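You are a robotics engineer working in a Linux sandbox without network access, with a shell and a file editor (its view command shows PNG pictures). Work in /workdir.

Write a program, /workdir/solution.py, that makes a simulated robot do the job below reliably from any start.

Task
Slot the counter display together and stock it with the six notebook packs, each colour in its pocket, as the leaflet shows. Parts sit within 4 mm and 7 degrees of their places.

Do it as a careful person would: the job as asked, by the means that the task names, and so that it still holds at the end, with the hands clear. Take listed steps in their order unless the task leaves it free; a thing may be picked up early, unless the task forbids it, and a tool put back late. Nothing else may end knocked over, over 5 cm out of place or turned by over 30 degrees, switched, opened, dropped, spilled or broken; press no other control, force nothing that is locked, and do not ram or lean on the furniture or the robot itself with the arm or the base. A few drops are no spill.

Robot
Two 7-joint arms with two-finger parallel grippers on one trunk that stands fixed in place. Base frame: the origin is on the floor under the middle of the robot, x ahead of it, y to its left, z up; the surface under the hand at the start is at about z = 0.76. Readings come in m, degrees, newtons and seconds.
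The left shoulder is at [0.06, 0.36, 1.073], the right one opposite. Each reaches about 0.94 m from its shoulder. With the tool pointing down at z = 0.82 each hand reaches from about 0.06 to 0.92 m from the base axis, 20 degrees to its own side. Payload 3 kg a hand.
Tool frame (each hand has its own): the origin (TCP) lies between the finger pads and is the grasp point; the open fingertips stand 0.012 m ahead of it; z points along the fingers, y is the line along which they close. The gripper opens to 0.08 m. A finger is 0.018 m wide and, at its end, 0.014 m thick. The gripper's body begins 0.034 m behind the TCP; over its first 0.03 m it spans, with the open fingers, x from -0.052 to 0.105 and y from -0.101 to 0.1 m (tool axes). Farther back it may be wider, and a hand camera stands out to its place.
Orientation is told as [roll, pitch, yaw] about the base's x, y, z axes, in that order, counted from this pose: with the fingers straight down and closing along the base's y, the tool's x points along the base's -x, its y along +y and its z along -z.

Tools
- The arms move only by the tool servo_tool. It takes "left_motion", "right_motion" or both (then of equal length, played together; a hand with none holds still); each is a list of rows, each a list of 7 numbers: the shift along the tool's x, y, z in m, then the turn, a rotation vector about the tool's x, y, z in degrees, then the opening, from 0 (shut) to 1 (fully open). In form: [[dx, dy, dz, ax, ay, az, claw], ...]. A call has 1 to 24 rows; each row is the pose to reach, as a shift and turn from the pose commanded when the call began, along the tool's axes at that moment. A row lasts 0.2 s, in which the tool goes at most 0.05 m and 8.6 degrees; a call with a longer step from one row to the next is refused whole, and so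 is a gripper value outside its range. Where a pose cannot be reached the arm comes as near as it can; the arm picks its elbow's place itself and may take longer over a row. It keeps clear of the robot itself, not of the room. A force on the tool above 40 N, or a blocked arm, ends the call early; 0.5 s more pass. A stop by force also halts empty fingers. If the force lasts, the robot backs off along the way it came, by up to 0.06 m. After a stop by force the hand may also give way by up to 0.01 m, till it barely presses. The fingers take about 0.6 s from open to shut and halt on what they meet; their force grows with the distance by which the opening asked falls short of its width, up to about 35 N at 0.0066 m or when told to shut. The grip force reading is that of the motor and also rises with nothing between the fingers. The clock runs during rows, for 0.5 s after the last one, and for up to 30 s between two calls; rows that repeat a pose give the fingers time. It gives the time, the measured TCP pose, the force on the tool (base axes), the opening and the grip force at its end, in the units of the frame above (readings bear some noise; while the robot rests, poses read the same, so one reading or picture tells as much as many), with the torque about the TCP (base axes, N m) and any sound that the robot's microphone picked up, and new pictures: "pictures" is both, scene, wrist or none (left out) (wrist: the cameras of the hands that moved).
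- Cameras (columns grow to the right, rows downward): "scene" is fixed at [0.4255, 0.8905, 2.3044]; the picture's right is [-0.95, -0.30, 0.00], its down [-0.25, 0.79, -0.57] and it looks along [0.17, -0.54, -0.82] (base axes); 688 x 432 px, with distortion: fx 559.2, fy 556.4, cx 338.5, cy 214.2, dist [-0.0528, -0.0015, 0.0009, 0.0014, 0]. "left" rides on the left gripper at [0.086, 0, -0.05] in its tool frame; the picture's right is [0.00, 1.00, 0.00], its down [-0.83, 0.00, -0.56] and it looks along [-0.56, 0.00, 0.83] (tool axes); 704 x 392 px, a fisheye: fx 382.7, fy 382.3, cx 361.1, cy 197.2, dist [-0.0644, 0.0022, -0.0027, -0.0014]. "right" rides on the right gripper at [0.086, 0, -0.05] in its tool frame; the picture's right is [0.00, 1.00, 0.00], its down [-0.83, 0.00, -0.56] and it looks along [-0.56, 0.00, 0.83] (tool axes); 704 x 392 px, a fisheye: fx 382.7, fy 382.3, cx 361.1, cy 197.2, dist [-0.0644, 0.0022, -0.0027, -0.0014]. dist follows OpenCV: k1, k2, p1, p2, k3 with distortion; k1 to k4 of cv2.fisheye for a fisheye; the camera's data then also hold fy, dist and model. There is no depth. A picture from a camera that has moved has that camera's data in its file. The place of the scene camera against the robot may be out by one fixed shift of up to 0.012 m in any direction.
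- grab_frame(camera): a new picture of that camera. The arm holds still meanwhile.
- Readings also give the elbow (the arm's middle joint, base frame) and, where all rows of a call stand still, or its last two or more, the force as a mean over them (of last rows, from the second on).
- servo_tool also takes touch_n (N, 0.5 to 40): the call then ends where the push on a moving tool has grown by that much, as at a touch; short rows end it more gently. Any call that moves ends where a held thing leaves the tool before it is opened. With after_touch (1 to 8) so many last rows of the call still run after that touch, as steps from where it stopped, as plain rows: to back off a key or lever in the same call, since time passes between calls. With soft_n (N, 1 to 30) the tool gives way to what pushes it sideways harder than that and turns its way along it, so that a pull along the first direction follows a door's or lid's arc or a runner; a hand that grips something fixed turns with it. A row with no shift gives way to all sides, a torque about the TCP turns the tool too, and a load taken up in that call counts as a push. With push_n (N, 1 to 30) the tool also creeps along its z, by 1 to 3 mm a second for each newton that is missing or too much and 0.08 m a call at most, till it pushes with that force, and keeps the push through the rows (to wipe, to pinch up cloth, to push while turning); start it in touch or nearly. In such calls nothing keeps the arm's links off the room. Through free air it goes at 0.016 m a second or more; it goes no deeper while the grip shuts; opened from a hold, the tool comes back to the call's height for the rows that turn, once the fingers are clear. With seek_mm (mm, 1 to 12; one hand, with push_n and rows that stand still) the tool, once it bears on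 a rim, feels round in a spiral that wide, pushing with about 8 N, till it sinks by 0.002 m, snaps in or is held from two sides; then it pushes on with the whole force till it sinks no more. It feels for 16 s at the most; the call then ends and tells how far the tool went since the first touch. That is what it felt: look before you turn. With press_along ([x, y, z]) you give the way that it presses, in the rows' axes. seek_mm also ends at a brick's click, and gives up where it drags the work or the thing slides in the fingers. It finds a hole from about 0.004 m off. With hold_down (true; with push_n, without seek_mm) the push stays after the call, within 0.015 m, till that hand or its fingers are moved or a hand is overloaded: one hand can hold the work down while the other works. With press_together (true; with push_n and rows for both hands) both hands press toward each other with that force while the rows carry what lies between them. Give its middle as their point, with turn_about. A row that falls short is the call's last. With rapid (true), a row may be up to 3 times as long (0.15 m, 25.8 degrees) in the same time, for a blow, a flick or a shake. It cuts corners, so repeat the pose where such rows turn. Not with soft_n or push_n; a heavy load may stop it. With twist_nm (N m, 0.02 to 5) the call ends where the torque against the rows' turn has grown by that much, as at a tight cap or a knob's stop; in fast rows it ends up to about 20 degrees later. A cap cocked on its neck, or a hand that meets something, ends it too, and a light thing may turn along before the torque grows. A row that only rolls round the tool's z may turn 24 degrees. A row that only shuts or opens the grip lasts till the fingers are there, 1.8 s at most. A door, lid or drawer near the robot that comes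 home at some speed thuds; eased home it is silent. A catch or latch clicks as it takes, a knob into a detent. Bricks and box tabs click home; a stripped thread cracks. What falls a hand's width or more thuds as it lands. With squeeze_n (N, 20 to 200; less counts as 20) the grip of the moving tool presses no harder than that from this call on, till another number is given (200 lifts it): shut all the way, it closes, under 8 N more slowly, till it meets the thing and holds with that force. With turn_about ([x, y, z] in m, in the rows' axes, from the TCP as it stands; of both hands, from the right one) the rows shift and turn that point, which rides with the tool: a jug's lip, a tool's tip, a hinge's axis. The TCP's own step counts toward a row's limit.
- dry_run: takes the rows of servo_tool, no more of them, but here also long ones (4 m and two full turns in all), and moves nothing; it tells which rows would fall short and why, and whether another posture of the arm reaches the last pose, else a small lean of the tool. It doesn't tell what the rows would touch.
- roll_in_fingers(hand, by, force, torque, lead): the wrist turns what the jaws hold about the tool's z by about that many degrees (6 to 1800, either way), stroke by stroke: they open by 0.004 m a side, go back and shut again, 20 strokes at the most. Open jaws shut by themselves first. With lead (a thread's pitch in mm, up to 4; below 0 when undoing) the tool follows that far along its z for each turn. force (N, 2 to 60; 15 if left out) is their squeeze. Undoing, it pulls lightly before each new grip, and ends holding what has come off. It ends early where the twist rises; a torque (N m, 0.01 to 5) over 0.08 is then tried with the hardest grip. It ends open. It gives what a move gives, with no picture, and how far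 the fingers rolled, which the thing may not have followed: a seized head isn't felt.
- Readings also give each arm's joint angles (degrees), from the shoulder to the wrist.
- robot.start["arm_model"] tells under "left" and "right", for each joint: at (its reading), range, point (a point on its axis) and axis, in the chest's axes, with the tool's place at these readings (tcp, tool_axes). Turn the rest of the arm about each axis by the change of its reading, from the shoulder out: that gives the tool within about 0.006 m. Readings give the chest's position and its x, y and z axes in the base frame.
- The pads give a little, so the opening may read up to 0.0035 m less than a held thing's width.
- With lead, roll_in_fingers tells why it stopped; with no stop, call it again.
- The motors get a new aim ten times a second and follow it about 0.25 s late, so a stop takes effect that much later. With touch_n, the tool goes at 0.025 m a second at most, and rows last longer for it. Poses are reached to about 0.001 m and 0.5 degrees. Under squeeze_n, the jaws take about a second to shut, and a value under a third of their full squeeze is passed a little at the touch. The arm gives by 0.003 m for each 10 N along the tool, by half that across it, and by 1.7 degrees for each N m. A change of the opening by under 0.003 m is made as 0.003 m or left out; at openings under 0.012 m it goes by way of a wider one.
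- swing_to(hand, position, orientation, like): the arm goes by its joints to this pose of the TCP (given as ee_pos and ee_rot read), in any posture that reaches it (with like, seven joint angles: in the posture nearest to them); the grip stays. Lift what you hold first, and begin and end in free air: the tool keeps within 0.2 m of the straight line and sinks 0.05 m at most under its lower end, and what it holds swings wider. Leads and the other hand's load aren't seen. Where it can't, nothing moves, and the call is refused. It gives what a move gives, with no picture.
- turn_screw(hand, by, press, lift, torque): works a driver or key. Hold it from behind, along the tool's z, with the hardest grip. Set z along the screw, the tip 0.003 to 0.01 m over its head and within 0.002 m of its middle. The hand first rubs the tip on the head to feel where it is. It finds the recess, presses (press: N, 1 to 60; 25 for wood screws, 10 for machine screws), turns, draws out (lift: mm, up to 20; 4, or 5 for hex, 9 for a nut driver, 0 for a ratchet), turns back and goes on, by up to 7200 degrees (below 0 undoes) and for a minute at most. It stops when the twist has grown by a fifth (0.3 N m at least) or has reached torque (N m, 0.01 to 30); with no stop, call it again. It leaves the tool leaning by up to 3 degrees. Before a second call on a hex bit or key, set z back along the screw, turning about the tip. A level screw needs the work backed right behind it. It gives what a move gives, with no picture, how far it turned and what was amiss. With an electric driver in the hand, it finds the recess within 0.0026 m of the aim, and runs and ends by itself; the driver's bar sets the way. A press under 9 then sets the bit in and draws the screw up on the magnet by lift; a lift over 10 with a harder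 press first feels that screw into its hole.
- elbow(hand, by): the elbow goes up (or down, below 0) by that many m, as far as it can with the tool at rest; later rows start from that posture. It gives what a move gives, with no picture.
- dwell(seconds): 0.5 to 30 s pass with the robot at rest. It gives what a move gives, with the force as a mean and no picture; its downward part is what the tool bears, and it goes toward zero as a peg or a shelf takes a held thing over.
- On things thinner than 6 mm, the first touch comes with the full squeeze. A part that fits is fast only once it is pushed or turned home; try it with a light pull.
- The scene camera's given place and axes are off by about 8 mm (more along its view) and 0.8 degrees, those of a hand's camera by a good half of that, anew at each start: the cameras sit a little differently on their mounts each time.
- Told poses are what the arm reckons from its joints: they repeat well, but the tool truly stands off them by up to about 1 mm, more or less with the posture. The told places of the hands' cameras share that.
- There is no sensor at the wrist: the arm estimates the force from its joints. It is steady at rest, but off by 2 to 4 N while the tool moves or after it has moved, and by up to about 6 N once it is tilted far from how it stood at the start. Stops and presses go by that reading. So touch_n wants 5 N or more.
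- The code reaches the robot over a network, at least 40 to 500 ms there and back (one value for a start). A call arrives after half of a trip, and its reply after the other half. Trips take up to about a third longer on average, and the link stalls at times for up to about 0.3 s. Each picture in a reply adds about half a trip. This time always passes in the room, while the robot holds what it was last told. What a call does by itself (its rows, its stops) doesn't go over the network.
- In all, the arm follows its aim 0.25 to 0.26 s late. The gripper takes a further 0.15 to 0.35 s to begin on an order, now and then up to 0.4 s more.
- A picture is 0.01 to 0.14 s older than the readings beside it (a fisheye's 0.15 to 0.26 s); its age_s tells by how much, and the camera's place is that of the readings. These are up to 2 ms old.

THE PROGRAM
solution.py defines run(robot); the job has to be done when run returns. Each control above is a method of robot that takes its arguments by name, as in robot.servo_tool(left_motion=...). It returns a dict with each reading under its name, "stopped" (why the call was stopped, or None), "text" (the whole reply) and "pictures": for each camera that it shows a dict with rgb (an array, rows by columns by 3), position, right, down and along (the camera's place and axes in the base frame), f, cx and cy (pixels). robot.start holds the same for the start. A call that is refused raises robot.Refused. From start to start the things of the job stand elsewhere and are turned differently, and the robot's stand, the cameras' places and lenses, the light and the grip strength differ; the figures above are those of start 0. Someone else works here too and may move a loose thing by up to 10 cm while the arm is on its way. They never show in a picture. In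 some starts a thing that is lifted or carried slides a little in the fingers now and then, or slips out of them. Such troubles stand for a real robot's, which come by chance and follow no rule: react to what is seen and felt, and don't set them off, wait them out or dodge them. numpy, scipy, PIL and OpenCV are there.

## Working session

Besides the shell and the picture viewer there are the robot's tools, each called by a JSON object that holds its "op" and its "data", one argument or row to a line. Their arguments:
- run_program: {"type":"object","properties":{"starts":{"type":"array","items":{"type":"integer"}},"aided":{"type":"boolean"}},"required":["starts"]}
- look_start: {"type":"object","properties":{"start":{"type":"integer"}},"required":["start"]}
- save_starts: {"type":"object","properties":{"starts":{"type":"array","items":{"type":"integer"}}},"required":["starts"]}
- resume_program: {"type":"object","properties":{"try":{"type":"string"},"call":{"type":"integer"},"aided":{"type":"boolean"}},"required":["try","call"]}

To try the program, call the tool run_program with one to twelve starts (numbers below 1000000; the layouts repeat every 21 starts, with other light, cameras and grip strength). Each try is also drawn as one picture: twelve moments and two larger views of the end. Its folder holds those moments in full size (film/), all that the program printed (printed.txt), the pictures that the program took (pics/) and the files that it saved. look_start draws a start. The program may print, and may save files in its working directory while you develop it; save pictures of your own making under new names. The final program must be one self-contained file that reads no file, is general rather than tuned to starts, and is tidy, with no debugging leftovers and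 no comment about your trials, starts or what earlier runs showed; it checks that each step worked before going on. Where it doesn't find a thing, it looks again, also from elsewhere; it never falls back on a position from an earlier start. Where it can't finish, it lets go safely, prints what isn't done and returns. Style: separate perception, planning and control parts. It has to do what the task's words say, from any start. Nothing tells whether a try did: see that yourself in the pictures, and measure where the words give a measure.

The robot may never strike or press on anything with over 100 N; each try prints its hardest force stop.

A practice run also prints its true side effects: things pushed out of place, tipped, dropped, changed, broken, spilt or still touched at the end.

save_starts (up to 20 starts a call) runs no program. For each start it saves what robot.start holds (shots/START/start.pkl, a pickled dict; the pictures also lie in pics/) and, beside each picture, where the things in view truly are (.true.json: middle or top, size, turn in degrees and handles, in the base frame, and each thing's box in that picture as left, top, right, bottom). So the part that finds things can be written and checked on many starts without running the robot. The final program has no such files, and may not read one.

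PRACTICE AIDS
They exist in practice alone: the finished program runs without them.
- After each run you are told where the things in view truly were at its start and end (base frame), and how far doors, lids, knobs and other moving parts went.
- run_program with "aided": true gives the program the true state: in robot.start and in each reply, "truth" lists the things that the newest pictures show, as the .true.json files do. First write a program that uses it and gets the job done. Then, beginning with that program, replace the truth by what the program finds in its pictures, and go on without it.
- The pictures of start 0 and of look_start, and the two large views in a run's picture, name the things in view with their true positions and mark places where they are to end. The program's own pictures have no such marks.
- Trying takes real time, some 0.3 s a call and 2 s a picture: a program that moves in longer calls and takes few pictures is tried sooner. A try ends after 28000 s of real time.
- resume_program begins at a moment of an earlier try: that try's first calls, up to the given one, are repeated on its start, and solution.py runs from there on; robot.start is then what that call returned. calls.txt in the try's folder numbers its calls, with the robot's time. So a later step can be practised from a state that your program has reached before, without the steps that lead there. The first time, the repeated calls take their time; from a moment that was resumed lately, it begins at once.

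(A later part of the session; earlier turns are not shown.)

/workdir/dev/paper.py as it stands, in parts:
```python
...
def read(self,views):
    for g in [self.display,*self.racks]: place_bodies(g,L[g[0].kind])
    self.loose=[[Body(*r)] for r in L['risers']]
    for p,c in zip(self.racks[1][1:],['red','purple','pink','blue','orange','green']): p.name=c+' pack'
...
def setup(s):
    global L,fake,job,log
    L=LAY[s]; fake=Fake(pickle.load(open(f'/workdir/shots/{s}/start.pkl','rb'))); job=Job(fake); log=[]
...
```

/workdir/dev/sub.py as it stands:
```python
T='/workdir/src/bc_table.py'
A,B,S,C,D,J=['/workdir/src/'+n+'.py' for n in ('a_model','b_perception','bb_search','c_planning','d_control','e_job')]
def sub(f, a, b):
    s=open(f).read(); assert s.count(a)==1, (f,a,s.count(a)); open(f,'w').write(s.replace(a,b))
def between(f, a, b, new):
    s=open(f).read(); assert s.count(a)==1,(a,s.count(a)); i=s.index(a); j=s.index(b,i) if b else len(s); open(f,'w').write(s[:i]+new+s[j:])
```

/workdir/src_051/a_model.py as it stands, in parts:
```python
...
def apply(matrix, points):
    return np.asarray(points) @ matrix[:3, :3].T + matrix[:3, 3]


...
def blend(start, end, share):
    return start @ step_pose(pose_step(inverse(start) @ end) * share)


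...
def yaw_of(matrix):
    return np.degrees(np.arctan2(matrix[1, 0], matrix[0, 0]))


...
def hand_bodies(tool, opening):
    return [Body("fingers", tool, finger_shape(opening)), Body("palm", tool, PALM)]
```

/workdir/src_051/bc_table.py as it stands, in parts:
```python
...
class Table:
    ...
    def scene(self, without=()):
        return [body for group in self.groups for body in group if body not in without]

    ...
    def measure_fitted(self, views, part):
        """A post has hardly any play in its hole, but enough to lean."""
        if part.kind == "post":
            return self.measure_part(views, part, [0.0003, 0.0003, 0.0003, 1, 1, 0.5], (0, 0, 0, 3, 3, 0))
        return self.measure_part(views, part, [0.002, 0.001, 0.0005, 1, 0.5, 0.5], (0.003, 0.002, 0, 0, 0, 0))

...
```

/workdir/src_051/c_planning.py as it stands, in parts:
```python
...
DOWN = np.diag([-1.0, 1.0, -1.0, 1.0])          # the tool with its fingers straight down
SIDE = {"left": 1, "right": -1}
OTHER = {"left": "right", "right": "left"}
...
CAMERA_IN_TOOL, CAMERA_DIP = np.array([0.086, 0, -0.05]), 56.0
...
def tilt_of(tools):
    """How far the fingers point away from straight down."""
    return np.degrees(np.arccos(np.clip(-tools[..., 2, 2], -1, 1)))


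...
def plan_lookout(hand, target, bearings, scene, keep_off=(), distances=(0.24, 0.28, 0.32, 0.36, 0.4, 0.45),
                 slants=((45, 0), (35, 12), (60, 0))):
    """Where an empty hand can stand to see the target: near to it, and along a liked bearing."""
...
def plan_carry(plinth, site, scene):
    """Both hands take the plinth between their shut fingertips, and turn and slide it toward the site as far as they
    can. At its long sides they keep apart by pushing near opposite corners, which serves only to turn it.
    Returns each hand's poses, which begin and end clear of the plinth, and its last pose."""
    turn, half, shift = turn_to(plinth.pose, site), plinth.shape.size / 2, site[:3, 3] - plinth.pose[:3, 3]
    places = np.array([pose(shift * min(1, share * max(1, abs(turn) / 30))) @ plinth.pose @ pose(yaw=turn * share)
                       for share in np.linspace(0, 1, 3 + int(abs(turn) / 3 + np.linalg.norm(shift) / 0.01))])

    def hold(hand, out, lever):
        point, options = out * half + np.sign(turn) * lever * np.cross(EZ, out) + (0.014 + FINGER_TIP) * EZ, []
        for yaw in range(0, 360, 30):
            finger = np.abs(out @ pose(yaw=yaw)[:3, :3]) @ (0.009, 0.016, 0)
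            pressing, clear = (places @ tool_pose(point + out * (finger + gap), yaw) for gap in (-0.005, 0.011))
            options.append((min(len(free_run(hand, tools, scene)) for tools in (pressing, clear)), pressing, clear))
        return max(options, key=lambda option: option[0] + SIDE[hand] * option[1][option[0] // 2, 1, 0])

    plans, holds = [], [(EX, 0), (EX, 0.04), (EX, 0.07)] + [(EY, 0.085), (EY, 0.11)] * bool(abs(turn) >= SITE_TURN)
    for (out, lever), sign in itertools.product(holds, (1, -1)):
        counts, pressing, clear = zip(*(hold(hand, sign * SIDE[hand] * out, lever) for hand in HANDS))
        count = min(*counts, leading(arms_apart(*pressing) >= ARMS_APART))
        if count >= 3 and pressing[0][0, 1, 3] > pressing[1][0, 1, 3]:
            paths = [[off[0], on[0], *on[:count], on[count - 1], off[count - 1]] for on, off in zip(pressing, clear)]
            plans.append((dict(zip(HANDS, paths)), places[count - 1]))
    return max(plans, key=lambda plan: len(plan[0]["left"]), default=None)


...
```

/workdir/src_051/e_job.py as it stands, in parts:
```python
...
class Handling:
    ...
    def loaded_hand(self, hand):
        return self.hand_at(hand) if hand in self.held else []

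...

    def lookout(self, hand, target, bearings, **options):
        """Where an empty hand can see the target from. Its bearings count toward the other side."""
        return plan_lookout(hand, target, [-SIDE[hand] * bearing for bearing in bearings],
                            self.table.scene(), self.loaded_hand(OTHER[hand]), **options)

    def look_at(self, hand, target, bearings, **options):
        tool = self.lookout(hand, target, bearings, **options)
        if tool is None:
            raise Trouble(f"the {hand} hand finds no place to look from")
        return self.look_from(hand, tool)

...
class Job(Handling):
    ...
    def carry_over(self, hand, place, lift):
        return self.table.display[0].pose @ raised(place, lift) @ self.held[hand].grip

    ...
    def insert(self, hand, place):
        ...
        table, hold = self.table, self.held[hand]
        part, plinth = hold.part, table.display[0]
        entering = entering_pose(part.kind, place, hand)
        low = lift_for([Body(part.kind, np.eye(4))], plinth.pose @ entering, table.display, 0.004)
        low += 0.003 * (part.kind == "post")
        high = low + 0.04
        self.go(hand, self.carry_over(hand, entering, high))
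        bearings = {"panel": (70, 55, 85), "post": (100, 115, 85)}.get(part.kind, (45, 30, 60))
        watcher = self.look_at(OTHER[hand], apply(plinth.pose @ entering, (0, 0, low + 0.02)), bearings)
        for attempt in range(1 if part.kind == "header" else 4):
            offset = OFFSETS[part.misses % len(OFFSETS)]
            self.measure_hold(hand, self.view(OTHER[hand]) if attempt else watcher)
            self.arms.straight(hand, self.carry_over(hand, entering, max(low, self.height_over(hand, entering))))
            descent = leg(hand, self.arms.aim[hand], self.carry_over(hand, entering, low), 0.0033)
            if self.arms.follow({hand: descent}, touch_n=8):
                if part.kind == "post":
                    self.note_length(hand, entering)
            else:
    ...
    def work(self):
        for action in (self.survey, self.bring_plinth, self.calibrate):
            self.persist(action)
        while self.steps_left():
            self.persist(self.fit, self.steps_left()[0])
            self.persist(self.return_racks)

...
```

```bash
cd /workdir && cat dev/pp.sh; ls dev; cat dev/tail.py | head -150; cat dev/x_drop.py
```

```text
cd /workdir/dev
F='s/panel:l57d40/P/g; s/lowris/lr/g; s/tallri/tr/g; s/ calls.*pics//; s/priceb/b1/; s/lowboa/b2/; s/highbo/b3/; s/tallbo/b4/; s/header/H/g; s/bluepa/k1/; s/orange/k2/; s/redpac/k3/; s/greenp/k4/; s/pinkpa/k5/; s/purple/k6/'
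(python paper.py 0 1 2 3 4 5 6 7 8 9 > /tmp/p1 2>&1 &  python paper.py 10 11 12 13 14 15 16 17 18 19 >/tmp/p2 2>&1; wait); cat /tmp/p1 /tmp/p2 | sed -e "$F" | cut -c1-560
L.sh
base.py
c1.py
c2.py
c3.py
c4.py
chk.py
chk2.py
cover.py
dbg2.py
dbg3.py
dbg4.py
dbg5.py
dbg_carry.py
ends.py
ev.sh
fk.py
fork.py
h1.py
h2.py
h3.py
he0_left.npy
he0_right.npy
hooks.py
last.sh
lay.py
layouts.pkl
lib.py
m1.py
m2.py
m3.py
m4.py
m5.py
m6.py
m7.py
meas.py
mini.py
paper.py
pfit.py
pic.py
pp.sh
s2.py
show.py
slips.py
sub.py
survey_old.py
t1.py
t10.py
t11.py
t12.py
t13.py
t14.py
t2.py
t20.py
t3.py
t4.py
t5.py
t6.py
t7.py
t8.py
t9.py
tail.py
why.py
x_board.py
x_down.py
x_drop.py
x_grip.py
x_pinch.py
x_press.py
x_roll.py
x_roll2.py
x_roll3.py
x_turn.py
zone.py


# ---------------- DEV TAIL ----------------
import pickle as _pk, base64 as _b64, time as _tm, traceback as _tb, zlib as _zl
np.set_printoptions(precision=4, suppress=True, linewidth=220)
_CFG = __CFG__
_S = dict(n=0, t=0.0, truth={}, job=None, k=0, shots={})
def _log(*a):
    line = ' '.join(map(str, (f"[{_S['n']:4d} {_S['t']:6.1f}]", *a))); open('log.txt', 'a').write(line + '\n'); _S['last'] = line[-160:]
def _fmt(T):
    e = Rotation.from_matrix(T[:3, :3]).as_euler('xyz', degrees=True)
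    return '(%.1f %.1f %.1f | %.2f %.2f %.2f)' % (*(T[:3, 3] * 1e3), *e)
def _d(a, b):
    s = pose_step(inverse(a) @ b)
    return '(%.2f %.2f %.2f | %.2f %.2f %.2f)' % (*(s[:3] * 1e3), *s[3:])
class _Robot:
    def __init__(s, r): s.r = r; s.start = r.start; s.Refused = r.Refused; _S['t'] = r.start['time_s']
    def __getattr__(s, name):
        f = getattr(s.r, name)
        def g(**kw):
            _S['n'] += 1
            out = f(**kw); _S['t'] = out.get('time_s', _S['t'])
            if out.get('truth'): _S['truth'] = out['truth']
            if name != 'grab_frame':
                hs = [h for h in HANDS if h + '_motion' in kw or kw.get('hand') == h]
                snd = [l for l in out.get('text', '').split('\n') if 'sound' in l.lower() or 'heard' in l.lower() or 'fell short' in l.lower()]
                if 'push_n' in kw and _CFG.get('pushtext'): _log(out['text'][:400])
                if out.get('stopped') or snd or 'push_n' in kw or _CFG.get('verbose') or 'touch_n' in kw:
                    _log('   .', name, {k: v for k, v in kw.items() if 'motion' not in k}, 'STOP ' + str(out['stopped']).replace('the force on the tool changed by as much as was asked', 'touch').replace('stopped in ', '').replace("; the commanded pose now lies on the row's line, as far along as the tool got", '')[:_CFG.get('stoplen', 60)] if out.get('stopped') else '', *snd,
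                         *[f"{h[0]} {np.array(out[h + '_ee_pos'])} F{out[h + '_contact_force']} w{out[h + '_gripper_width']}" for h in hs])
            return out
        return g
def _overlay(view, bodies, scene, sc=1.5):
    im = cv2.resize(np.ascontiguousarray(view.rgb[:, :, ::-1]), None, fx=sc, fy=sc, interpolation=cv2.INTER_CUBIC)
    for l in outlines([view], bodies, scene, 300):
        for (u, v), o in zip(view.project(l.points), l.borne_out()):
            cv2.circle(im, (int(((u + .5) * sc - .5) * 16), int(((v + .5) * sc - .5) * 16)), 14, (0, 255, 0) if o else (255, 0, 255), -1, cv2.LINE_AA, 4)
    return np.ascontiguousarray(im[::-1, ::-1])
def _save(tag, views, bodies, scene, force=False):
    if not (_CFG.get('overlays') or force): return
    ims = [_overlay(v, bodies, scene, 1.5 if len(views) < 3 else 1) for v in views[:8]]
    nc = 1 if len(ims) < 3 else 2
    while len(ims) % nc: ims.append(ims[0] * 0)
    _S['k'] += 1
    cv2.imwrite(f"o{_S['n']:04d}_{_S['k']:03d}_{tag.replace(' ', '_')}.jpg", np.vstack([np.hstack(ims[i:i + nc]) for i in range(0, len(ims), nc)]))
def _wrap(cls, name, before=None, after=None):
    f = getattr(cls, name)
    def g(self, *a, **k):
        ctx = before(self, *a, **k) if before else None
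        r = f(self, *a, **k)
        if after: after(self, ctx, r, *a, **k)
        return r
    setattr(cls, name, g)
__HOOKS__
class _P(_pk.Pickler):
    def persistent_id(s, o):
        if isinstance(o, Shape): return 'S' + next((k for k, v in SHAPES.items() if v is o), 'post')
        if isinstance(o, _Robot): return 'R'
        if isinstance(o, type) and o.__name__ in globals() and globals()[o.__name__] is o and o.__module__ == __name__: return 'C' + o.__name__
        return None
    def reducer_override(s, o):
        if type(o).__module__ == __name__ and not isinstance(o, (type, Shape, _Robot)) and hasattr(o, '__dict__'):
            import copyreg
            return copyreg._reconstructor, (type(o), object, None), {k: v for k, v in o.__dict__.items() if k != 'state'}
        return NotImplemented
class _U(_pk.Unpickler):
    def persistent_load(s, i): return SHAPES[i[1:]] if i[0] == 'S' else _S['robot'] if i == 'R' else globals()[i[1:]]
def _dump(job, tag):
    with open(f"state_{_S['n']:04d}_{tag.replace(' ', '_')}.pkl", 'wb') as f: _P(f).dump(job)
_run = run
def run(robot):
    import io
    _S['robot'] = robot = _Robot(robot)
    if _CFG.get('state'):
        job = _U(io.BytesIO(_zl.decompress(_b64.b64decode(_CFG['state'])))).load()
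        for b in [*job.table.scene(), *job.table.lost, *(g.part for g in job.held.values())]: b.__dict__.setdefault('fallen', False); b.__dict__.setdefault('misses', 0)
        job.arms.state = robot.start; _S['n'] = _CFG['call']
        def init(self, robot): self.__dict__.update(job.__dict__)
        Job.__init__ = init
    t = _tm.process_time()
    try: _run(robot)
    except _Done: _log('DEV STOP')
    except Exception: _log('EXC', '\n'.join(l for l in _tb.format_exc().split('\n') if ('File' in l and not l.endswith(' in g')) or l[:1] not in ' ')[-700:])
    print(_S.get('last', ''))
    _log('end; cpu %.0f' % (_tm.process_time() - t))
    if _CFG.get('shots'): _pk.dump(_S['shots'], open('shots.pkl', 'wb'))

_rng = np.random.default_rng(_CFG.get('seed', 0))
_ins = Job.insert
def _drop_insert(s, hand, place):
    i = 20 - len(s.steps_left())
    if i in _CFG['drops']:
        _CFG['drops'].remove(i)
        hold = s.held[hand]; part = hold.part
        for _ in range(3000):
            p = pose((_rng.uniform(.45, .8), _rng.uniform(-.45, .5), TABLE_Z + _CFG.get('dropz', 0.07)), _rng.uniform(0, 360), _rng.uniform(-25, 25), _rng.choice([-1, 1]) * _rng.uniform(12, 30))
            tool = p @ hold.grip
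            if reaches(hand, tool) and room_for(part, raised(p, -0.07), s.table.scene(), 0.1)[0] > _CFG.get('droproom', 0.05) and clearance(s.movers(hand), tool, [TABLE, *s.table.scene()])[0] > 0.03: break
        s.go(hand, tool)
        _log('TESTDROP', part.name, _fmt(p))
        r = s.arms.robot
        r.servo_tool(**{hand + '_motion': [[0, 0, 0, 0, 0, 0, 1]] * 5})
        r.servo_tool(**{hand + '_motion': [[0, 0, -0.03 * k, 0, 0, 0, 1] for k in (1, 2)] + [[0, 0, -0.06, 0, 0, 0, s.arms.claw[hand]]] * 5})
        s.arms.state = r.servo_tool(**{hand + '_motion': [[0, 0, 0, 0, 0, 0, s.arms.claw[hand]]]})
        s.arms.aim[hand] = s.arms.tool(hand)
        s.arms.follow({hand: [s.arms.aim[hand]]})
    return _ins(s, hand, place)
Job.insert = _drop_insert
```

```bash
cd /workdir && cat dev/hooks.py; cat dev/lib.py | head -80
```

```text
class _Done(BaseException): pass
def _rel(tb, p): return _fmt(inverse(tb.display[0].pose) @ p.pose)
_wrap(Table, 'read', None, lambda s, c, r, views: (_log('read ->', r, *[f"\n      {g[0].kind} {_fmt(g[0].pose)} sup {support(views, g, s.scene()):.2f}" for g in s.groups], [p.name for p in s.racks[1][1:]]), _save('read', views, s.scene(), s.scene(), r is not None)))
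_wrap(Table, 'calibrate', None, lambda s, c, r, views, groups: (_log('mounts', *[_d(np.eye(4), s.mounts[h]) for h in HANDS], 'plinth', _fmt(s.display[0].pose)), len(groups) == 1 and _save('calib', views, groups[0], s.scene())))
_wrap(Table, 'confirm', lambda s, v, g, *a, **k: g[0].pose, lambda s, c, r, views, g, *a, **k: ((not r or gap_between(c, g[0].pose)[0] > 0.001) and _log('  confirm', g[0].kind, r, _d(c, g[0].pose), 'sup %.2f' % support(views, g, s.scene())), not r and _save('NOconfirm ' + g[0].kind, views, g, s.scene(), True)))
_wrap(Table, 'find_again', lambda s, v, g: g[0].pose, lambda s, c, r, views, g: (_log('  find_again', g[0].kind, r, _d(c, g[0].pose)), _save('again ' + g[0].kind, views, g, s.scene(), True)))
_wrap(Table, 'find_lost', lambda s, v, p, near: _dump(_S['job'], 'lost'), lambda s, c, r, views, p, near: (_log('  FOUND' if r else '  NOT FOUND', p.name, len(views), _fmt(p.pose), 'rel', _rel(s, p), 'sup %.2f' % support(views, [p], s.scene())), _save('lost ' + p.name, views, [p], s.scene(), True)))
_wrap(Table, 'measure_part', lambda s, v, p, *a, **k: p.pose, lambda s, c, r, views, p, *a, **k: (_log('  part', p.name, r, _d(c, p.pose), 'sup %.2f' % support(views, [p], s.scene())), _save('part ' + p.name, views, [p], s.scene(), not r)))
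_wrap(Table, 'measure_held', lambda s, v, p, *a, **k: (p.pose, s.display[0].pose), lambda s, c, r, views, p, *a, **k: (_log('  held', r, 'moved', _d(c[0], p.pose), 'disp', _d(c[1], s.display[0].pose), 'rel', _rel(s, p), 'sup', *['%.2f' % support([v], [p], [*s.scene(), p]) for v in views]), _save('held ' + p.name, views, [p, *s.display], [*s.scene(), p], not r)))
_wrap(Table, 'measure_offered', lambda s, v, p, *a, **k: p.pose, lambda s, c, r, views, p, *a, **k: (_log('  offered', r, 'moved', _d(c, p.pose), 'sup', *['%.2f' % support([v], [p], [*s.scene(), p]) for v in views]), _save('offered ' + p.name, views, [p], [*s.scene(), p], True)))
def _stage(name):
    def before(s, *a, **k):
        tag = name + (' ' + a[0].name if a else '')
        _S['stage'] = _S.get('stage', 0) + 1; _S['job'] = s
        _dump(s, tag); _log('=====', tag)
        if _S['stage'] > _CFG.get('stages', 99): raise _Done()
    _wrap(Job, name, before)
    f = getattr(Job, name)
    def g(s, *a, **k):
        _S['job'] = s
        if _CFG.get('skip') and name != _CFG['skip']: return
        _CFG['skip'] = None
        return f(s, *a, **k)
    setattr(Job, name, g)
for _n in ('survey', 'bring_plinth', 'calibrate', 'fit'): _stage(_n)
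_wrap(Handling, 'close_on', None, lambda s, c, r, g, pl: _log(' close_on', g.part.name, g.hand, _fmt(g.grip @ DOWN), 'tool', _fmt(g.part.pose @ g.grip @ DOWN), r, 'w', s.arms.opening(g.hand)))
_wrap(Handling, 'lower', None, lambda s, c, r, h, d, *a: _log('  lower %.1f left %.1f' % (d * 1e3, r * 1e3)))
_wrap(Handling, 'drag', lambda s, g, h, t, n: _log(' drag', g.kind, h, len(t), _fmt(t[0] @ DOWN), _fmt(t[-1] @ DOWN)), lambda s, c, r, g, *a: _log(' dragged to', _fmt(g.pose)))
_wrap(Job, 'carry_plinth', lambda s, g: _log(' turn from', _fmt(s.table.display[0].pose)), lambda s, c, r, *a: _log(' turned', r, _fmt(s.table.display[0].pose)))
_wrap(Handling, 'rise_and_see', lambda s, hands, b, place: _log('  expected', _fmt(place)))
_wrap(Arms, 'follow', None, lambda s, c, r, paths, **k: len(paths) > 1 and _log('  two hands', len(paths['left']), 'Q', s.state['left_joint angles'], s.state['right_joint angles'], 'F', s.force('left'), s.force('right'), 'miss', *['%.1f' % (1e3 * gap_between(s.tool(h), paths[h][-1])[0]) for h in HANDS]))
_wrap(Job, 'true_up', lambda s, st: _log(' TRUEUP', _rel(s.table, st.part)), lambda s, c, r, st: _log(' trued', _rel(s.table, st.part)))
_fs = fit_shifted
def fit_shifted(views, body, others):
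    b = body.pose; _fs(views, body, others)
    if body.pose is not b: _log('  SHIFTED', body.kind, _d(b, body.pose))
_wrap(Job, 'slide_rack', lambda s, r, g: _log(' slide', r[0].kind, _d(r[0].pose, g)))
_wrap(Handling, 'nudge', lambda s, r, k: _log(' nudge', r.kind, _fmt(r.pose)))
_wrap(Handling, 'hand_over', lambda s, h, g: _log(' HANDOVER from', h))
_wrap(Handling, 'put_down', lambda s, h, p: _log(' put_down', s.held[h].part.name, _fmt(p)))
_travel = Arms.travel
def _trav(s, hand, path, *a, **k):
    start = s.aim[hand]; q = s.state[hand + '_joint angles']
    try: return _travel(s, hand, path, *a, **k)
    except Trouble as e:
        w = Wrist(hand, path[-1])
        if 'lost what' not in str(e): _log('TRAVEL FAIL', hand, _fmt(start @ DOWN), '->', _fmt(path[-1] @ DOWN), 'at', _fmt(s.tool(hand) @ DOWN), 'q', q, '->', s.state[hand + '_joint angles'], 'wrist %.3f tw %.0f bend %.0f roll %.0f' % (w.stretch, w.twist, w.bend, w.roll), 'other', _fmt(s.tool(OTHER[hand]) @ DOWN), 'elbows', s.state['left_elbow'], s.state['right_elbow'], 'WHY', s.state['text'][:300].replace('\n', ' '))
        raise
Arms.travel = _trav
_wrap(Job, 'insert', None, lambda s, c, r, h, place: _log(' inserted, height %.1f drop %.1f' % (s.height_over(h, place) * 1e3, r * 1e3)))
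_wrap(Job, 'has_gone_in', None, lambda s, c, r, *a: r or _log('  NOT IN'))
_rw = right_way_round
def right_way_round(views, part, scene, last):
    b = part.pose; r = _rw(views, part, scene, last); _log('  way round', part.name, _d(b, r)); return r
_wrap(Arms, 'unwind', lambda s, h, t: (s.state[h + '_joint angles'], _S['t']), lambda s, c, r, h, t: _log('  unwind', h, c[0], '->', s.state[h + '_joint angles'], '%.1fs' % (_S['t'] - c[1])))
_ti = Trouble.__init__
def _tinit(s, *a): _ti(s, *a); _log('  Trouble:', *a)
Trouble.__init__ = _tinit
_wrap(Job, 'recover', lambda s, *a: _log('RECOVER'))
def _lose(s, part):
    if part not in s.lost:
        _log('SLIP/LOST', part.name, _fmt(part.pose)); _S['robot'].grab_frame(camera='scene')
_wrap(Table, 'lose', _lose)
_wrap(Handling, 'lift_out', lambda s, h: _log(' lift', s.held[h].part.name, h))
if _CFG.get('goon'):
    _persist = Job.persist
    def _pers(s, action, *a):
        try: return _persist(s, action, *a)
        except Trouble as e:
            if not a: raise
            _log('GAVE UP on', a[0].name, e); _S['robot'].grab_frame(camera='scene')
            s.finish(); s.steps.remove(a[0]); s.table.lost = []
    Job.persist = _pers
if 'attempts' in _CFG: ATTEMPTS = _CFG['attempts']
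import sys, pickle, time, glob
import numpy as np
np.set_printoptions(precision=4,suppress=True,linewidth=200)
src="".join(open(f).read() for f in sorted(glob.glob("/workdir/src/[a-e]*_*.py")))
exec(compile(src,'solution','exec'))
def mkview(p,mount=np.eye(4)):
    T=np.eye(4); T[:3,3],T[:3,:3]=p['ee']; far=pose((0,0,5))
    h=p['hand']; o='left' if h=='right' else 'right'
    return View(p,h,mount,{h:T,o:far},{h:p['width'],o:0.08})
def overlay(view,bodies,scene,sc=2,crop=None,match=True):
    im=cv2.resize(np.ascontiguousarray(view.rgb[:,:,::-1]),None,fx=sc,fy=sc,interpolation=cv2.INTER_CUBIC)
    for l in outlines([view],bodies,scene,2000):
        px=view.project(l.points); ok=l.borne_out()
        for (u,v),o in zip(px,ok):
            cv2.circle(im,(int(((u+.5)*sc-.5)*16),int(((v+.5)*sc-.5)*16)),14,(0,255,0) if o else (255,0,255),-1,cv2.LINE_AA,4)
    return np.ascontiguousarray(im[::-1,::-1])
def mosaic(ims,nc,fn='/workdir/v/a.png'):
    ims=list(ims)
    while len(ims)%nc: ims.append(ims[0]*0)
    cv2.imwrite(fn,np.vstack([np.hstack(ims[i:i+nc]) for i in range(0,len(ims),nc)]))
def at(kind,contents,place):
    g=loaded(kind,contents); place_bodies(g,place); return g
import json, os
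_CAM=np.eye(4); _CAM[:3,:3]=np.array([[0,1,0],[-0.829,0,-0.559],[-0.559,0,0.829]]).T; _CAM[:3,3]=[0.086,0,-0.05]; _CAM=rigid(_CAM)
class _U(pickle.Unpickler):
    def persistent_load(s,i): return SHAPES[i[1:]] if i[0]=='S' else None if i=='R' else globals()[i[1:]]
def rundir(run): return sorted(glob.glob(f'/workdir/runs/{run}*'))[0]
def load_state(run,call):
    fs=sorted(glob.glob(rundir(run)+'/state_*.pkl')); f=[x for x in fs if int(os.path.basename(x)[6:10])<=call][-1]
    return _U(open(f,'rb')).load()
def picfile(run,call):
    d=rundir(run)
    files=sorted((f for f in glob.glob(d+'/pics/*.png') if not os.path.basename(f).startswith('000_')),key=lambda f:int(os.path.basename(f).split('_')[0]))
    grabs=[int(l.split()[0]) for l in open(d+'/calls.txt') if 'grab_frame' in l]
    n=min(len(files),len(grabs))
    return files[-n:][int(np.argmin([abs(g-call) for g in grabs[-n:]]))]
def view_of(run,call,mounts,width=0.08):
    f=picfile(run,call); p=json.load(open(f[:-4]+'.json')); p['rgb']=cv2.imread(f)[:,:,::-1].copy()
    h='left' if 'left' in os.path.basename(f) else 'right'; T=np.eye(4); T[:3,:3]=np.array([p['right'],p['down'],p['along']]).T; T[:3,3]=p['position']
    return View(p,h,mounts[h],{h:rigid(T)@inverse(_CAM),OTHER[h]:pose((0,0,5))},{h:width,OTHER[h]:0.08})
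def fmt(T):
    e=Rotation.from_matrix(T[:3,:3]).as_euler('xyz',degrees=True); return '(%.1f %.1f %.1f | %.2f %.2f %.2f)'%(*(T[:3,3]*1e3),*e)
def dd(a,b):
    s=pose_step(inverse(a)@b); return '(%.2f %.2f %.2f | %.2f %.2f %.2f)'%(*(s[:3]*1e3),*s[3:])
def grabs(run,a,b): return [int(l.split()[0]) for l in open(rundir(run)+'/calls.txt') if 'grab_frame' in l and a<int(l.split()[0])<=b]
def stages(run): return [(int(os.path.basename(f)[6:10]),os.path.basename(f)[11:-4]) for f in sorted(glob.glob(rundir(run)+'/state_*.pkl'))]
```

```bash
cd /workdir && cat dev/paper.py
```

```text
# kinematic dry run of the whole job with perfect perception
exec(open('/workdir/dev/lib.py').read())
LAY=pickle.load(open('/workdir/dev/layouts.pkl','rb'))
for s,p in {0:(.8946,-.356,-87),1:(.970,-.366,-99),9:(.933,-.388,-115),6:(.90,-.40,-110),15:(.93,-.40,-80),19:(.91,-.43,-100)}.items(): LAY[s]['post stand']=pose((*p[:2],.76),p[2])
class Fake:
    class Refused(Exception): pass
    def __init__(s,st):
        s.start=st; s.T={h:pose(st[h+'_ee_pos'])@DOWN for h in HANDS}; s.w={h:.08 for h in HANDS}; s.n=0; s.rows=0; s.pics=0; s.worst=(1,''); s.grab={}
    def swing_to(s,**kw): return s.servo_tool()
    def servo_tool(s,**kw):
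        s.n+=1
        for h in HANDS:
            rows=kw.get(h+'_motion')
            if rows:
                P=[s.T[h]]+[s.T[h]@step_pose(r[:6]) for r in rows]; s.rows+=len(rows)
                for a,b in zip(P,P[1:]):
                    d,an=gap_between(a,b); assert d<=.05 and an<=8.6,(d,an)
                    W=Wrist(h,b)
                    for bad,tag in ((W.stretch>.7145,'REACH'),(abs(W.twist)>162,'TWIST'),(tilt_of(b)>25 and not (W.bend<145 and W.roll<min(140,6*W.bend)),'BEND')):
                        if bad and log[-1:]!=[tag]: log.append(tag)
                s.T[h]=rigid(P[-1]); s.w[h]=rows[-1][6]*.08
                if h in s.grab: s.w[h]=max(s.w[h],s.grab[h])
                if h in job.held: s.w[h]=max(s.w[h],job.held[h].width)
        if s.n>12:
            c=clearance(hand_movers(.08),inverse(s.T['right'])@s.T['left'],hand_movers(.08))[0]
            if c<.02: log.append('HANDS%.0f'%(c*1e3))
        out={'stopped':None}
        for h in HANDS:
            out.update({h+'_ee_pos':s.T[h][:3,3],h+'_ee_rot':Rotation.from_matrix((s.T[h]@DOWN)[:3,:3]).as_euler('xyz',degrees=True),h+'_gripper_width':s.w[h],h+'_contact_force':[0,0,10],h+'_joint angles':[0]*7})
        return out
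def view(self,hand): fake.pics+=1; return None
Handling.view=view
def read(self,views):
    for g in [self.display,*self.racks]: place_bodies(g,L[g[0].kind])
    self.loose=[[Body(*r)] for r in L['risers']]
    for p,c in zip(self.racks[1][1:],['red','purple','pink','blue','orange','green']): p.name=c+' pack'
Table.read=read; Table.calibrate=lambda *a:1; Table.confirm=Table.measure_part=Table.measure_held=Table.measure_offered=lambda *a,**k:True
co=Handling.close_on
def close_on(self,g,pl):
    part=g.part; fake.grab={g.hand:g.width}; r=co(self,g,pl); fake.grab={}
    pt=tilt_of(part.pose@g.grip); cam=apply(g.grip,CAMERA_IN_TOOL)
    log.append(f"{part.name.replace(' ','')[:6]}:{g.hand[0]}{g.grip[0,3]*1e3:.0f}d{g.depth*1e3:.0f}"+(f"p{pt:.0f}{'u' if cam[2]>g.grip[2,3]+.045 else 'd'}" if pt>1 else '')+(f"c{g.cost:.1f}" if g.cost>1.5 or part.kind=='post' else ''))
    return r
Handling.close_on=close_on
pr=Job.slide_rack
def pull(self,r,g): log.append('S%.0f/%.0f['%(gap_between(g,r[0].pose)[0]*1e3,gap_between(g,r[0].pose)[1])); pr(self,r,g); log.append(']')
Job.slide_rack=pull
dp=Handling.drag
def drag(self,g,h,t,n): log.append('d%s%d'%(h[0],len(t))); dp(self,g,h,t,n)
Handling.drag=drag
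lo=Handling.lower
Handling.lower=lambda self,h,d,*a: (lo(self,h,d,*a)+(0.004 if d in (0.012,0.016) else 0))
pt=plan_carry
def plan_carry(p,*a):
    r=pt(p,*a); log.append('turn%.0f/%.0f'%(turn_to(p.pose,r[1]),1e3*gap_between(p.pose,r[1])[0]) if r else 'NOTURN'); return r
Table.track=lambda *a: None
nu=Handling.nudge
def nudge(self,r,f): b=r.pose; k=nu(self,r,f); log.append('NUDGE%.0f'%(gap_between(b,r.pose)[0]*1e3)); return k
Handling.nudge=nudge
ho=Handling.hand_over
def hand_over(self,*a): log.append('OVER'); ho(self,*a)
Handling.hand_over=hand_over
rl=Job.release
def release(self,h,p,d):
    if d: log.append('v%.0f'%(d*1e3))
    rl(self,h,p,d)
Job.release=release
ro=route
def route(*a):
    p,r=ro(*a)
    if r<.001: log.append('room%.0f'%(r*1e3))
    return p,r
ATTEMPTS=1
def setup(s):
    global L,fake,job,log
    L=LAY[s]; fake=Fake(pickle.load(open(f'/workdir/shots/{s}/start.pkl','rb'))); job=Job(fake); log=[]
if __name__=='__main__':
  for s in map(int,sys.argv[1:]):
    setup(s); t=time.time()
    try: job.work(); job.finish()
    except Trouble as e: log.append('TROUBLE '+str(e))
    print(s,job.site[:2,3],' '.join(log),f'| {fake.n} calls {fake.pics} pics {time.time()-t:.0f}s',flush=True)
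```

```bash
cd /workdir && python - <<'EOF'
exec(open('dev/sub.py').read())
sub(C,"for gap in (-0.005, 0.011))","for gap in (-0.0035, 0.011))")
sub(C,"paths = [[off[0], on[0], *on[:count], on[count - 1], off[count - 1]] for on, off in zip(pressing, clear)]",
"paths = [[*(blend(off[0], on[0], share) for share in (0.35, 0.65, 0.85, 1)), *on[:count], on[count - 1], off[count - 1]]\n                     for on, off in zip(pressing, clear)]")
sub(T,"(0.003, 0.002, 0, 0, 0, 0))","(0.003, 0.002, 0, 0, 0, 2))")
EOF
sed -i 's/if c<.02: log.append(.HANDS%.0f.%(c\*1e3))/if c<.045: log.append("HANDS%.0f"%(c*1e3))/' dev/paper.py; grep -n HANDS% dev/paper.py; cd dev; python paper.py 10 20 2>&1 | cut -c1-1500; grep -n "def fit_near" -A32 ../src/*.py; grep -n "def search" -A32 ../src/*.py
```

```text
26:            if c<.045: log.append("HANDS%.0f"%(c*1e3))
10 [0.53 0.07] tallri:r0d40 lowris:l0d24 dl20 turn-14/18 turn0/55 panel:l57d40 panel:l57d40 S85/0[ lowris:l15d13 priceb:l0d13 ] panel:l57d40 priceb:l-68d13 lowboa:l-68d13 highbo:l-68d40 tallbo:l-35d40 S85/0[ header:l0d40 ] lowris:l0d24 v101 lowris:l0d24 v101 tallri:r0d40 v117 tallri:r0d40 v117 bluepa:r0d18 orange:r12d36 redpac:r24d36 v8 greenp:r0d36 v8 pinkpa:r0d36 v8 purple:r0d36 v8 post:r-7d40p24uc-1.8 HANDS27 HANDS24 HANDS24 HANDS42 HANDS42 post:r-7d40p24uc-2.0 header:l0d40 | 520 calls 184 pics 14s
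Traceback (most recent call last):
  File "/workdir/dev/paper.py", line 79, in <module>
    setup(s); t=time.time()
    ~~~~~^^^
  File "/workdir/dev/paper.py", line 76, in setup
    L=LAY[s]; fake=Fake(pickle.load(open(f'/workdir/shots/{s}/start.pkl','rb'))); job=Job(fake); log=[]
      ~~~^^^
KeyError: 20
../src/b_perception.py:348:def fit_near(views, part, beside, scene, frame, spans, freedoms):
../src/b_perception.py-349-    """Refines a part, with the bodies beside it, from where it should be and from the best place
../src/b_perception.py-350-    within the spans. The second has to fit clearly better. Returns the support of the chosen fit."""
../src/b_perception.py-351-    movable = [part, *beside, *views]
../src/b_perception.py-352-    start, fits = [thing.pose for thing in movable], []
../src/b_perception.py-353-    for searching in (False, True):
../src/b_perception.py-354-        for thing, place in zip(movable, start):
../src/b_perception.py-355-            thing.pose = place
../src/b_perception.py-356-        if searching:
../src/b_perception.py-357-            search(views, [part], scene, frame, spans, budget=2500)
../src/b_perception.py-358-        refine(views, [part, *beside], scene, freedoms())
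../src/b_perception.py-359-        fits.append((support(views, [part], scene) + 0.06 * (not searching), [thing.pose for thing in movable]))
../src/b_perception.py-360-    fit, places = max(fits, key=lambda result: result[0])
../src/b_perception.py-361-    for thing, place in zip(movable, places):
../src/b_perception.py-362-        thing.pose = place
../src/b_perception.py-363-    return fit
../src/b_perception.py-364-
../src/b_perception.py-365-
../src/b_perception.py-366-def on_table(bodies, shift=0.02, turn=10.0):
../src/b_perception.py-367-    """The freedom of bodies that stand on the table with the first of them."""
../src/b_perception.py-368-    return Freedom(bodies, [shift, shift, 0, 0, 0, turn], pose(bodies[0].middle))
../src/b_perception.py-369-
../src/b_perception.py-370-
../src/b_perception.py-371-def unsteady(views, shift=0.0005, turn=0.1):
../src/b_perception.py-372-    """The freedoms of cameras that truly stand a little off their told places."""
../src/b_perception.py-373-    return [Freedom([view], [shift] * 3 + [turn] * 3) for view in views]
../src/b_perception.py-374-
../src/b_perception.py-375-
../src/b_perception.py-376-def colour_peaks(views, colour, heights, blur, scene, most):
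../src/b_perception.py-377-    """Places on the table over which the views show that colour at those heights."""
../src/b_perception.py-378-    cell = 0.005
../src/b_perception.py-379-    x, y = np.meshgrid(np.arange(*WORK_AREA[0], cell), np.arange(*WORK_AREA[1], cell), indexing="ij")
../src/b_perception.py-380-    total, count = np.zeros(x.size), np.zeros(x.size)
../src/b_perception.py:238:def search(views, bodies, scene, frame, spans, budget=4000, finest=1.5):
../src/b_perception.py-239-    """Moves the bodies as one, within +-spans along and about the frame's axes, to where
../src/b_perception.py-240-    edges and colours fit best. Returns the score of that fit."""
../src/b_perception.py-241-    lines = outlines(views, bodies, scene, max(30, 240 // len(bodies)))
../src/b_perception.py-242-    if sum(map(len, lines)) < 10:
../src/b_perception.py-243-        return 0.0
../src/b_perception.py-244-    spans, to_frame = np.asarray(spans, float), inverse(frame)
../src/b_perception.py-245-    axes = np.flatnonzero(spans)
../src/b_perception.py-246-
../src/b_perception.py-247-    def pixels_of(line, steps):
../src/b_perception.py-248-        to_camera = (inverse(line.view.pose) @ frame @ step_pose(steps) @ to_frame).astype(np.float32)
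../src/b_perception.py-249-        local = line.points.astype(np.float32) @ to_camera[:, :3, :3].transpose(0, 2, 1)
../src/b_perception.py-250-        return line.view.project_local(local + to_camera[:, None, :3, 3])
../src/b_perception.py-251-
../src/b_perception.py-252-    def score(steps, grain):
../src/b_perception.py-253-        total, blur = np.zeros(len(steps)), grain / 2 if grain > 2 else 0.0
../src/b_perception.py-254-        for line in lines:
../src/b_perception.py-255-            view, pixels = line.view, pixels_of(line, steps)
../src/b_perception.py-256-            total += line.edginess(pixels, blur).sum(1)
../src/b_perception.py-257-            if line.body.colour != "white" or line.body.kind == "pack":
../src/b_perception.py-258-                name = "cover" if line.body.kind == "pack" else line.body.colour
../src/b_perception.py-259-                colour, out = view.colour_map(name, blur), max(2, 0.7 * grain) * line.normals[line.rim]
../src/b_perception.py-260-                inside = view.read(colour, pixels[:, line.rim] - out)
../src/b_perception.py-261-                outside = view.read(colour, pixels[:, line.rim] + out)
../src/b_perception.py-262-                total += (inside - 0.7 * outside).sum(1) * (0.3 if name == "cover" else 0.8)
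../src/b_perception.py-263-        return total / (sum(map(len, lines)) + 15)
../src/b_perception.py-264-
../src/b_perception.py-265-    probe = np.vstack([np.zeros(6), np.diag(spans * 0.01)[axes]])
../src/b_perception.py-266-    moved = np.concatenate([((p[1:] - p[0]) * line.normals).sum(2) for line in lines
../src/b_perception.py-267-                            for p in [pixels_of(line, probe)]], axis=1)
../src/b_perception.py-268-    range_px = np.percentile(np.abs(moved), 85, axis=1) * 100
../src/b_perception.py-269-    grain = finest
../src/b_perception.py-270-    while np.prod(2 * np.ceil(range_px / grain) + 1) > budget:
--
../src/b_perception.py:403:    def search_from(start, spans, **options):
../src/b_perception.py-404-        place_bodies(bodies, start)
../src/b_perception.py-405-        return search(views, bodies, [*scene, *bodies], start, spans, **options), bodies[0].pose
../src/b_perception.py-406-
../src/b_perception.py-407-    found = [search_from(start, [shift, shift, 0, 0, 0, turn], budget=600, finest=5.0) for start in starts]
../src/b_perception.py-408-    found.sort(key=lambda result: -result[0])
../src/b_perception.py-409-    found = [search_from(start, [0.01, 0.01, 0, 0, 0, 5], budget=600) for _, start in found[:5]]
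../src/b_perception.py-410-    if not found:
../src/b_perception.py-411-        return 0.0
../src/b_perception.py-412-    score, best = max(found, key=lambda result: result[0])
../src/b_perception.py-413-    place_bodies(bodies, best)
../src/b_perception.py-414-    refine(views, bodies, [*scene, *bodies], [on_table(bodies), *unsteady(views, 0.001, 0.2)])
../src/b_perception.py-415-    return score
../src/b_perception.py-416-
../src/b_perception.py-417-
../src/b_perception.py-418-def find(views, bodies, scene):
../src/b_perception.py-419-    """Looks for a thing that stands on the table, with what it holds, by its colour and then by
../src/b_perception.py-420-    its edges. Tells how well it fits."""
../src/b_perception.py-421-    colour, heights, blur, offset, yaws, shift = CLUES[bodies[0].kind]
../src/b_perception.py-422-    peaks = colour_peaks(views, colour, heights, blur, scene, 3)
../src/b_perception.py-423-    starts = [pose(peak, yaw) @ pose(-np.array([*offset, 0])) for peak in peaks for yaw in yaws]
../src/b_perception.py-424-    return hunt(views, bodies, scene, starts, shift, 15)
../src/b_perception.py-425-
../src/b_perception.py-426-
../src/b_perception.py-427-def find_loose(views, kinds, scene):
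../src/b_perception.py-428-    """The best fitting loose thing of one of these kinds that is not yet part of the scene."""
../src/b_perception.py-429-    found = [(find(views, [body], scene), body) for body in (Body(kind, np.eye(4)) for kind in sorted(kinds))]
../src/b_perception.py-430-    found = [(score, body) for score, body in found if support(views, [body], scene) > 0.55]
../src/b_perception.py-431-    return max(found, key=lambda result: result[0])[1] if found else None
../src/b_perception.py-432-
../src/b_perception.py-433-
../src/b_perception.py-434-def pack_colours(views, packs, scene):
../src/b_perception.py-435-    """The colour of each pack's front cover; each colour is given once."""
--
../src/e_job.py:129:    def search_for(self, part):
../src/e_job.py-130-        """Looks for a part that is not where it was: round that place first, then farther off."""
../src/e_job.py-131-        self.table.lose(part)
../src/e_job.py-132-        views = []
../src/e_job.py-133-        for shift in ((0, 0, 0), (-0.12, 0.14, 0), (-0.12, -0.14, 0), (0.16, 0, 0)):
../src/e_job.py-134-            target, views = part.middle + shift, views[:2]
../src/e_job.py-135-            for count, view in enumerate(self.look_round(target), 1):
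../src/e_job.py-136-                views.append(view)
../src/e_job.py-137-                if count == 4 and self.table.find_lost(views, part, target):
../src/e_job.py-138-                    return
../src/e_job.py-139-            if len(views) > 1 and self.table.find_lost(views, part, target):
../src/e_job.py-140-                return
../src/e_job.py-141-        raise Trouble(f"the {part.name} is lost")
../src/e_job.py-142-
../src/e_job.py-143-    # ---- Taking and putting down
../src/e_job.py-144-
../src/e_job.py-145-    def take(self, plan, name):
../src/e_job.py-146-        """Grips a part. The plan gives the grasp, with its part, for things as they stand now."""
../src/e_job.py-147-        for _ in range(6):
../src/e_job.py-148-            grasp = plan()
../src/e_job.py-149-            if grasp is None:
../src/e_job.py-150-                raise Trouble(f"the {name} cannot be gripped where it is")
../src/e_job.py-151-            hand, part, tool = grasp.hand, grasp.part, as_gripped(grasp.part) @ grasp.grip
../src/e_job.py-152-            views = [self.look_from(hand, within_reach(hand, backed_off(tool, STAND_OFF)))]
../src/e_job.py-153-            stand_off = self.arms.aim[hand]
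../src/e_job.py-154-            self.locate(part, views)
../src/e_job.py-155-            distance, angle = gap_between(tool, as_gripped(part) @ grasp.grip)
../src/e_job.py-156-            if distance > 0.008 or angle > 5 or self.arms.aim[hand] is not stand_off:
../src/e_job.py-157-                continue
../src/e_job.py-158-            if part in self.table.racked and not self.table.measure_racked(views, part):
../src/e_job.py-159-                self.search_for(part)
../src/e_job.py-160-            elif ways_to_take(part, [grasp], self.table.scene(), least=0.0) and self.close_on(grasp, as_gripped(part)):
../src/e_job.py-161-                return hand
```

```bash
cd /workdir && python - <<'EOF'
exec(open('dev/sub.py').read())
sub(J,'''    def lookout(self, hand, target, bearings, **options):
        """Where an empty hand can see the target from. Its bearings count toward the other side."""
        return plan_lookout(hand, target, [-SIDE[hand] * bearing for bearing in bearings],
                            self.table.scene(), self.loaded_hand(OTHER[hand]), **options)
''','''    def lookout(self, hand, target, bearings, keep_off=(), **options):
        """Where an empty hand can see the target from. Its bearings count toward the other side."""
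        return plan_lookout(hand, target, [-SIDE[hand] * bearing for bearing in bearings],
                            [*self.table.scene(), *keep_off], self.loaded_hand(OTHER[hand]), **options)
''')
EOF
grep -n "keep_off" src/*.py
```

```text
src/c_planning.py:510:def plan_lookout(hand, target, bearings, scene, keep_off=(), distances=(0.24, 0.28, 0.32, 0.36, 0.4, 0.45),
src/c_planning.py:518:                and clearance(movers, tool, keep_off, 0.08)[0] >= 0.07):
src/e_job.py:77:    def lookout(self, hand, target, bearings, keep_off=(), **options):
src/e_job.py:80:                            [*self.table.scene(), *keep_off], self.loaded_hand(OTHER[hand]), **options)
```

```bash
cd /workdir && python - <<'EOF'
exec(open('dev/sub.py').read())
sub(J,"[*self.table.scene(), *keep_off], self.loaded_hand(OTHER[hand]), **options)","self.table.scene(), [*self.loaded_hand(OTHER[hand]), *keep_off], **options)")
sub(J,'''        watcher = self.look_at(OTHER[hand], apply(plinth.pose @ entering, (0, 0, low + 0.02)), bearings)
''','''        upright = hand_bodies(self.carry_over(hand, place, 0), 0) if part.kind == "post" else []
        watcher = self.look_at(OTHER[hand], apply(plinth.pose @ entering, (0, 0, low + 0.02)), bearings, keep_off=upright)
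''')
EOF
cd dev; cat > w1.py <<'EOF'
exec(open('/workdir/dev/paper.py').read().split("if __name__")[0])
pl=plan_lookout
def plan_lookout(hand,target,*a,**k):
    t=pl(hand,target,*a,**k)
    if t is not None and any(h.part.kind=='post' for h in job.held.values()): log.append('W%s%.2f/%.0f/%.0f'%(hand[0],np.linalg.norm(apply(t,CAMERA_IN_TOOL)-target),yaw_of(t@DOWN),tilt_of(t)))
    return t
for s in map(int,sys.argv[1:]):
    setup(s); job.work(); i=[k for k,x in enumerate(log) if x.startswith('post')][0]; print(s,*log[i:],flush=True)
EOF
(python w1.py 10 3 13 & python w1.py 1 15 19; wait)
```

```text
1 post:r-7d40p36uc-0.1 ] post:r-7d40p24uc-2.1 Wl0.40/-100/12 post:r-7d40p24uc-2.1 Wl0.40/-100/12 header:l0d40
10 post:r-7d40p24uc-1.8 Wl0.40/-100/12 post:r-7d40p24uc-2.0 Wl0.40/-100/12 header:l0d40
15 post:r-7d40p24uc-2.1 Wl0.40/-100/12 post:r-7d40p30dc0.6 Wl0.45/-100/12 header:l0d40
3 post:r-7d40p24dc0.5 ] post:r-7d40p18uc-2.4 Wl0.40/-100/12 post:r-7d40p18uc-2.3 Wl0.40/-100/12 header:l0d40
19 post:r-7d40p18uc-2.3 Wl0.40/-100/12 post:r-7d40p24uc-2.1 Wl0.40/-100/12 header:l0d40
13 post:r-7d40p30uc-1.2 ] post:r-7d40p24uc-1.9 Wl0.40/-100/12 post:r-7d40p24uc-2.1 Wl0.40/-100/12 header:l0d40
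```

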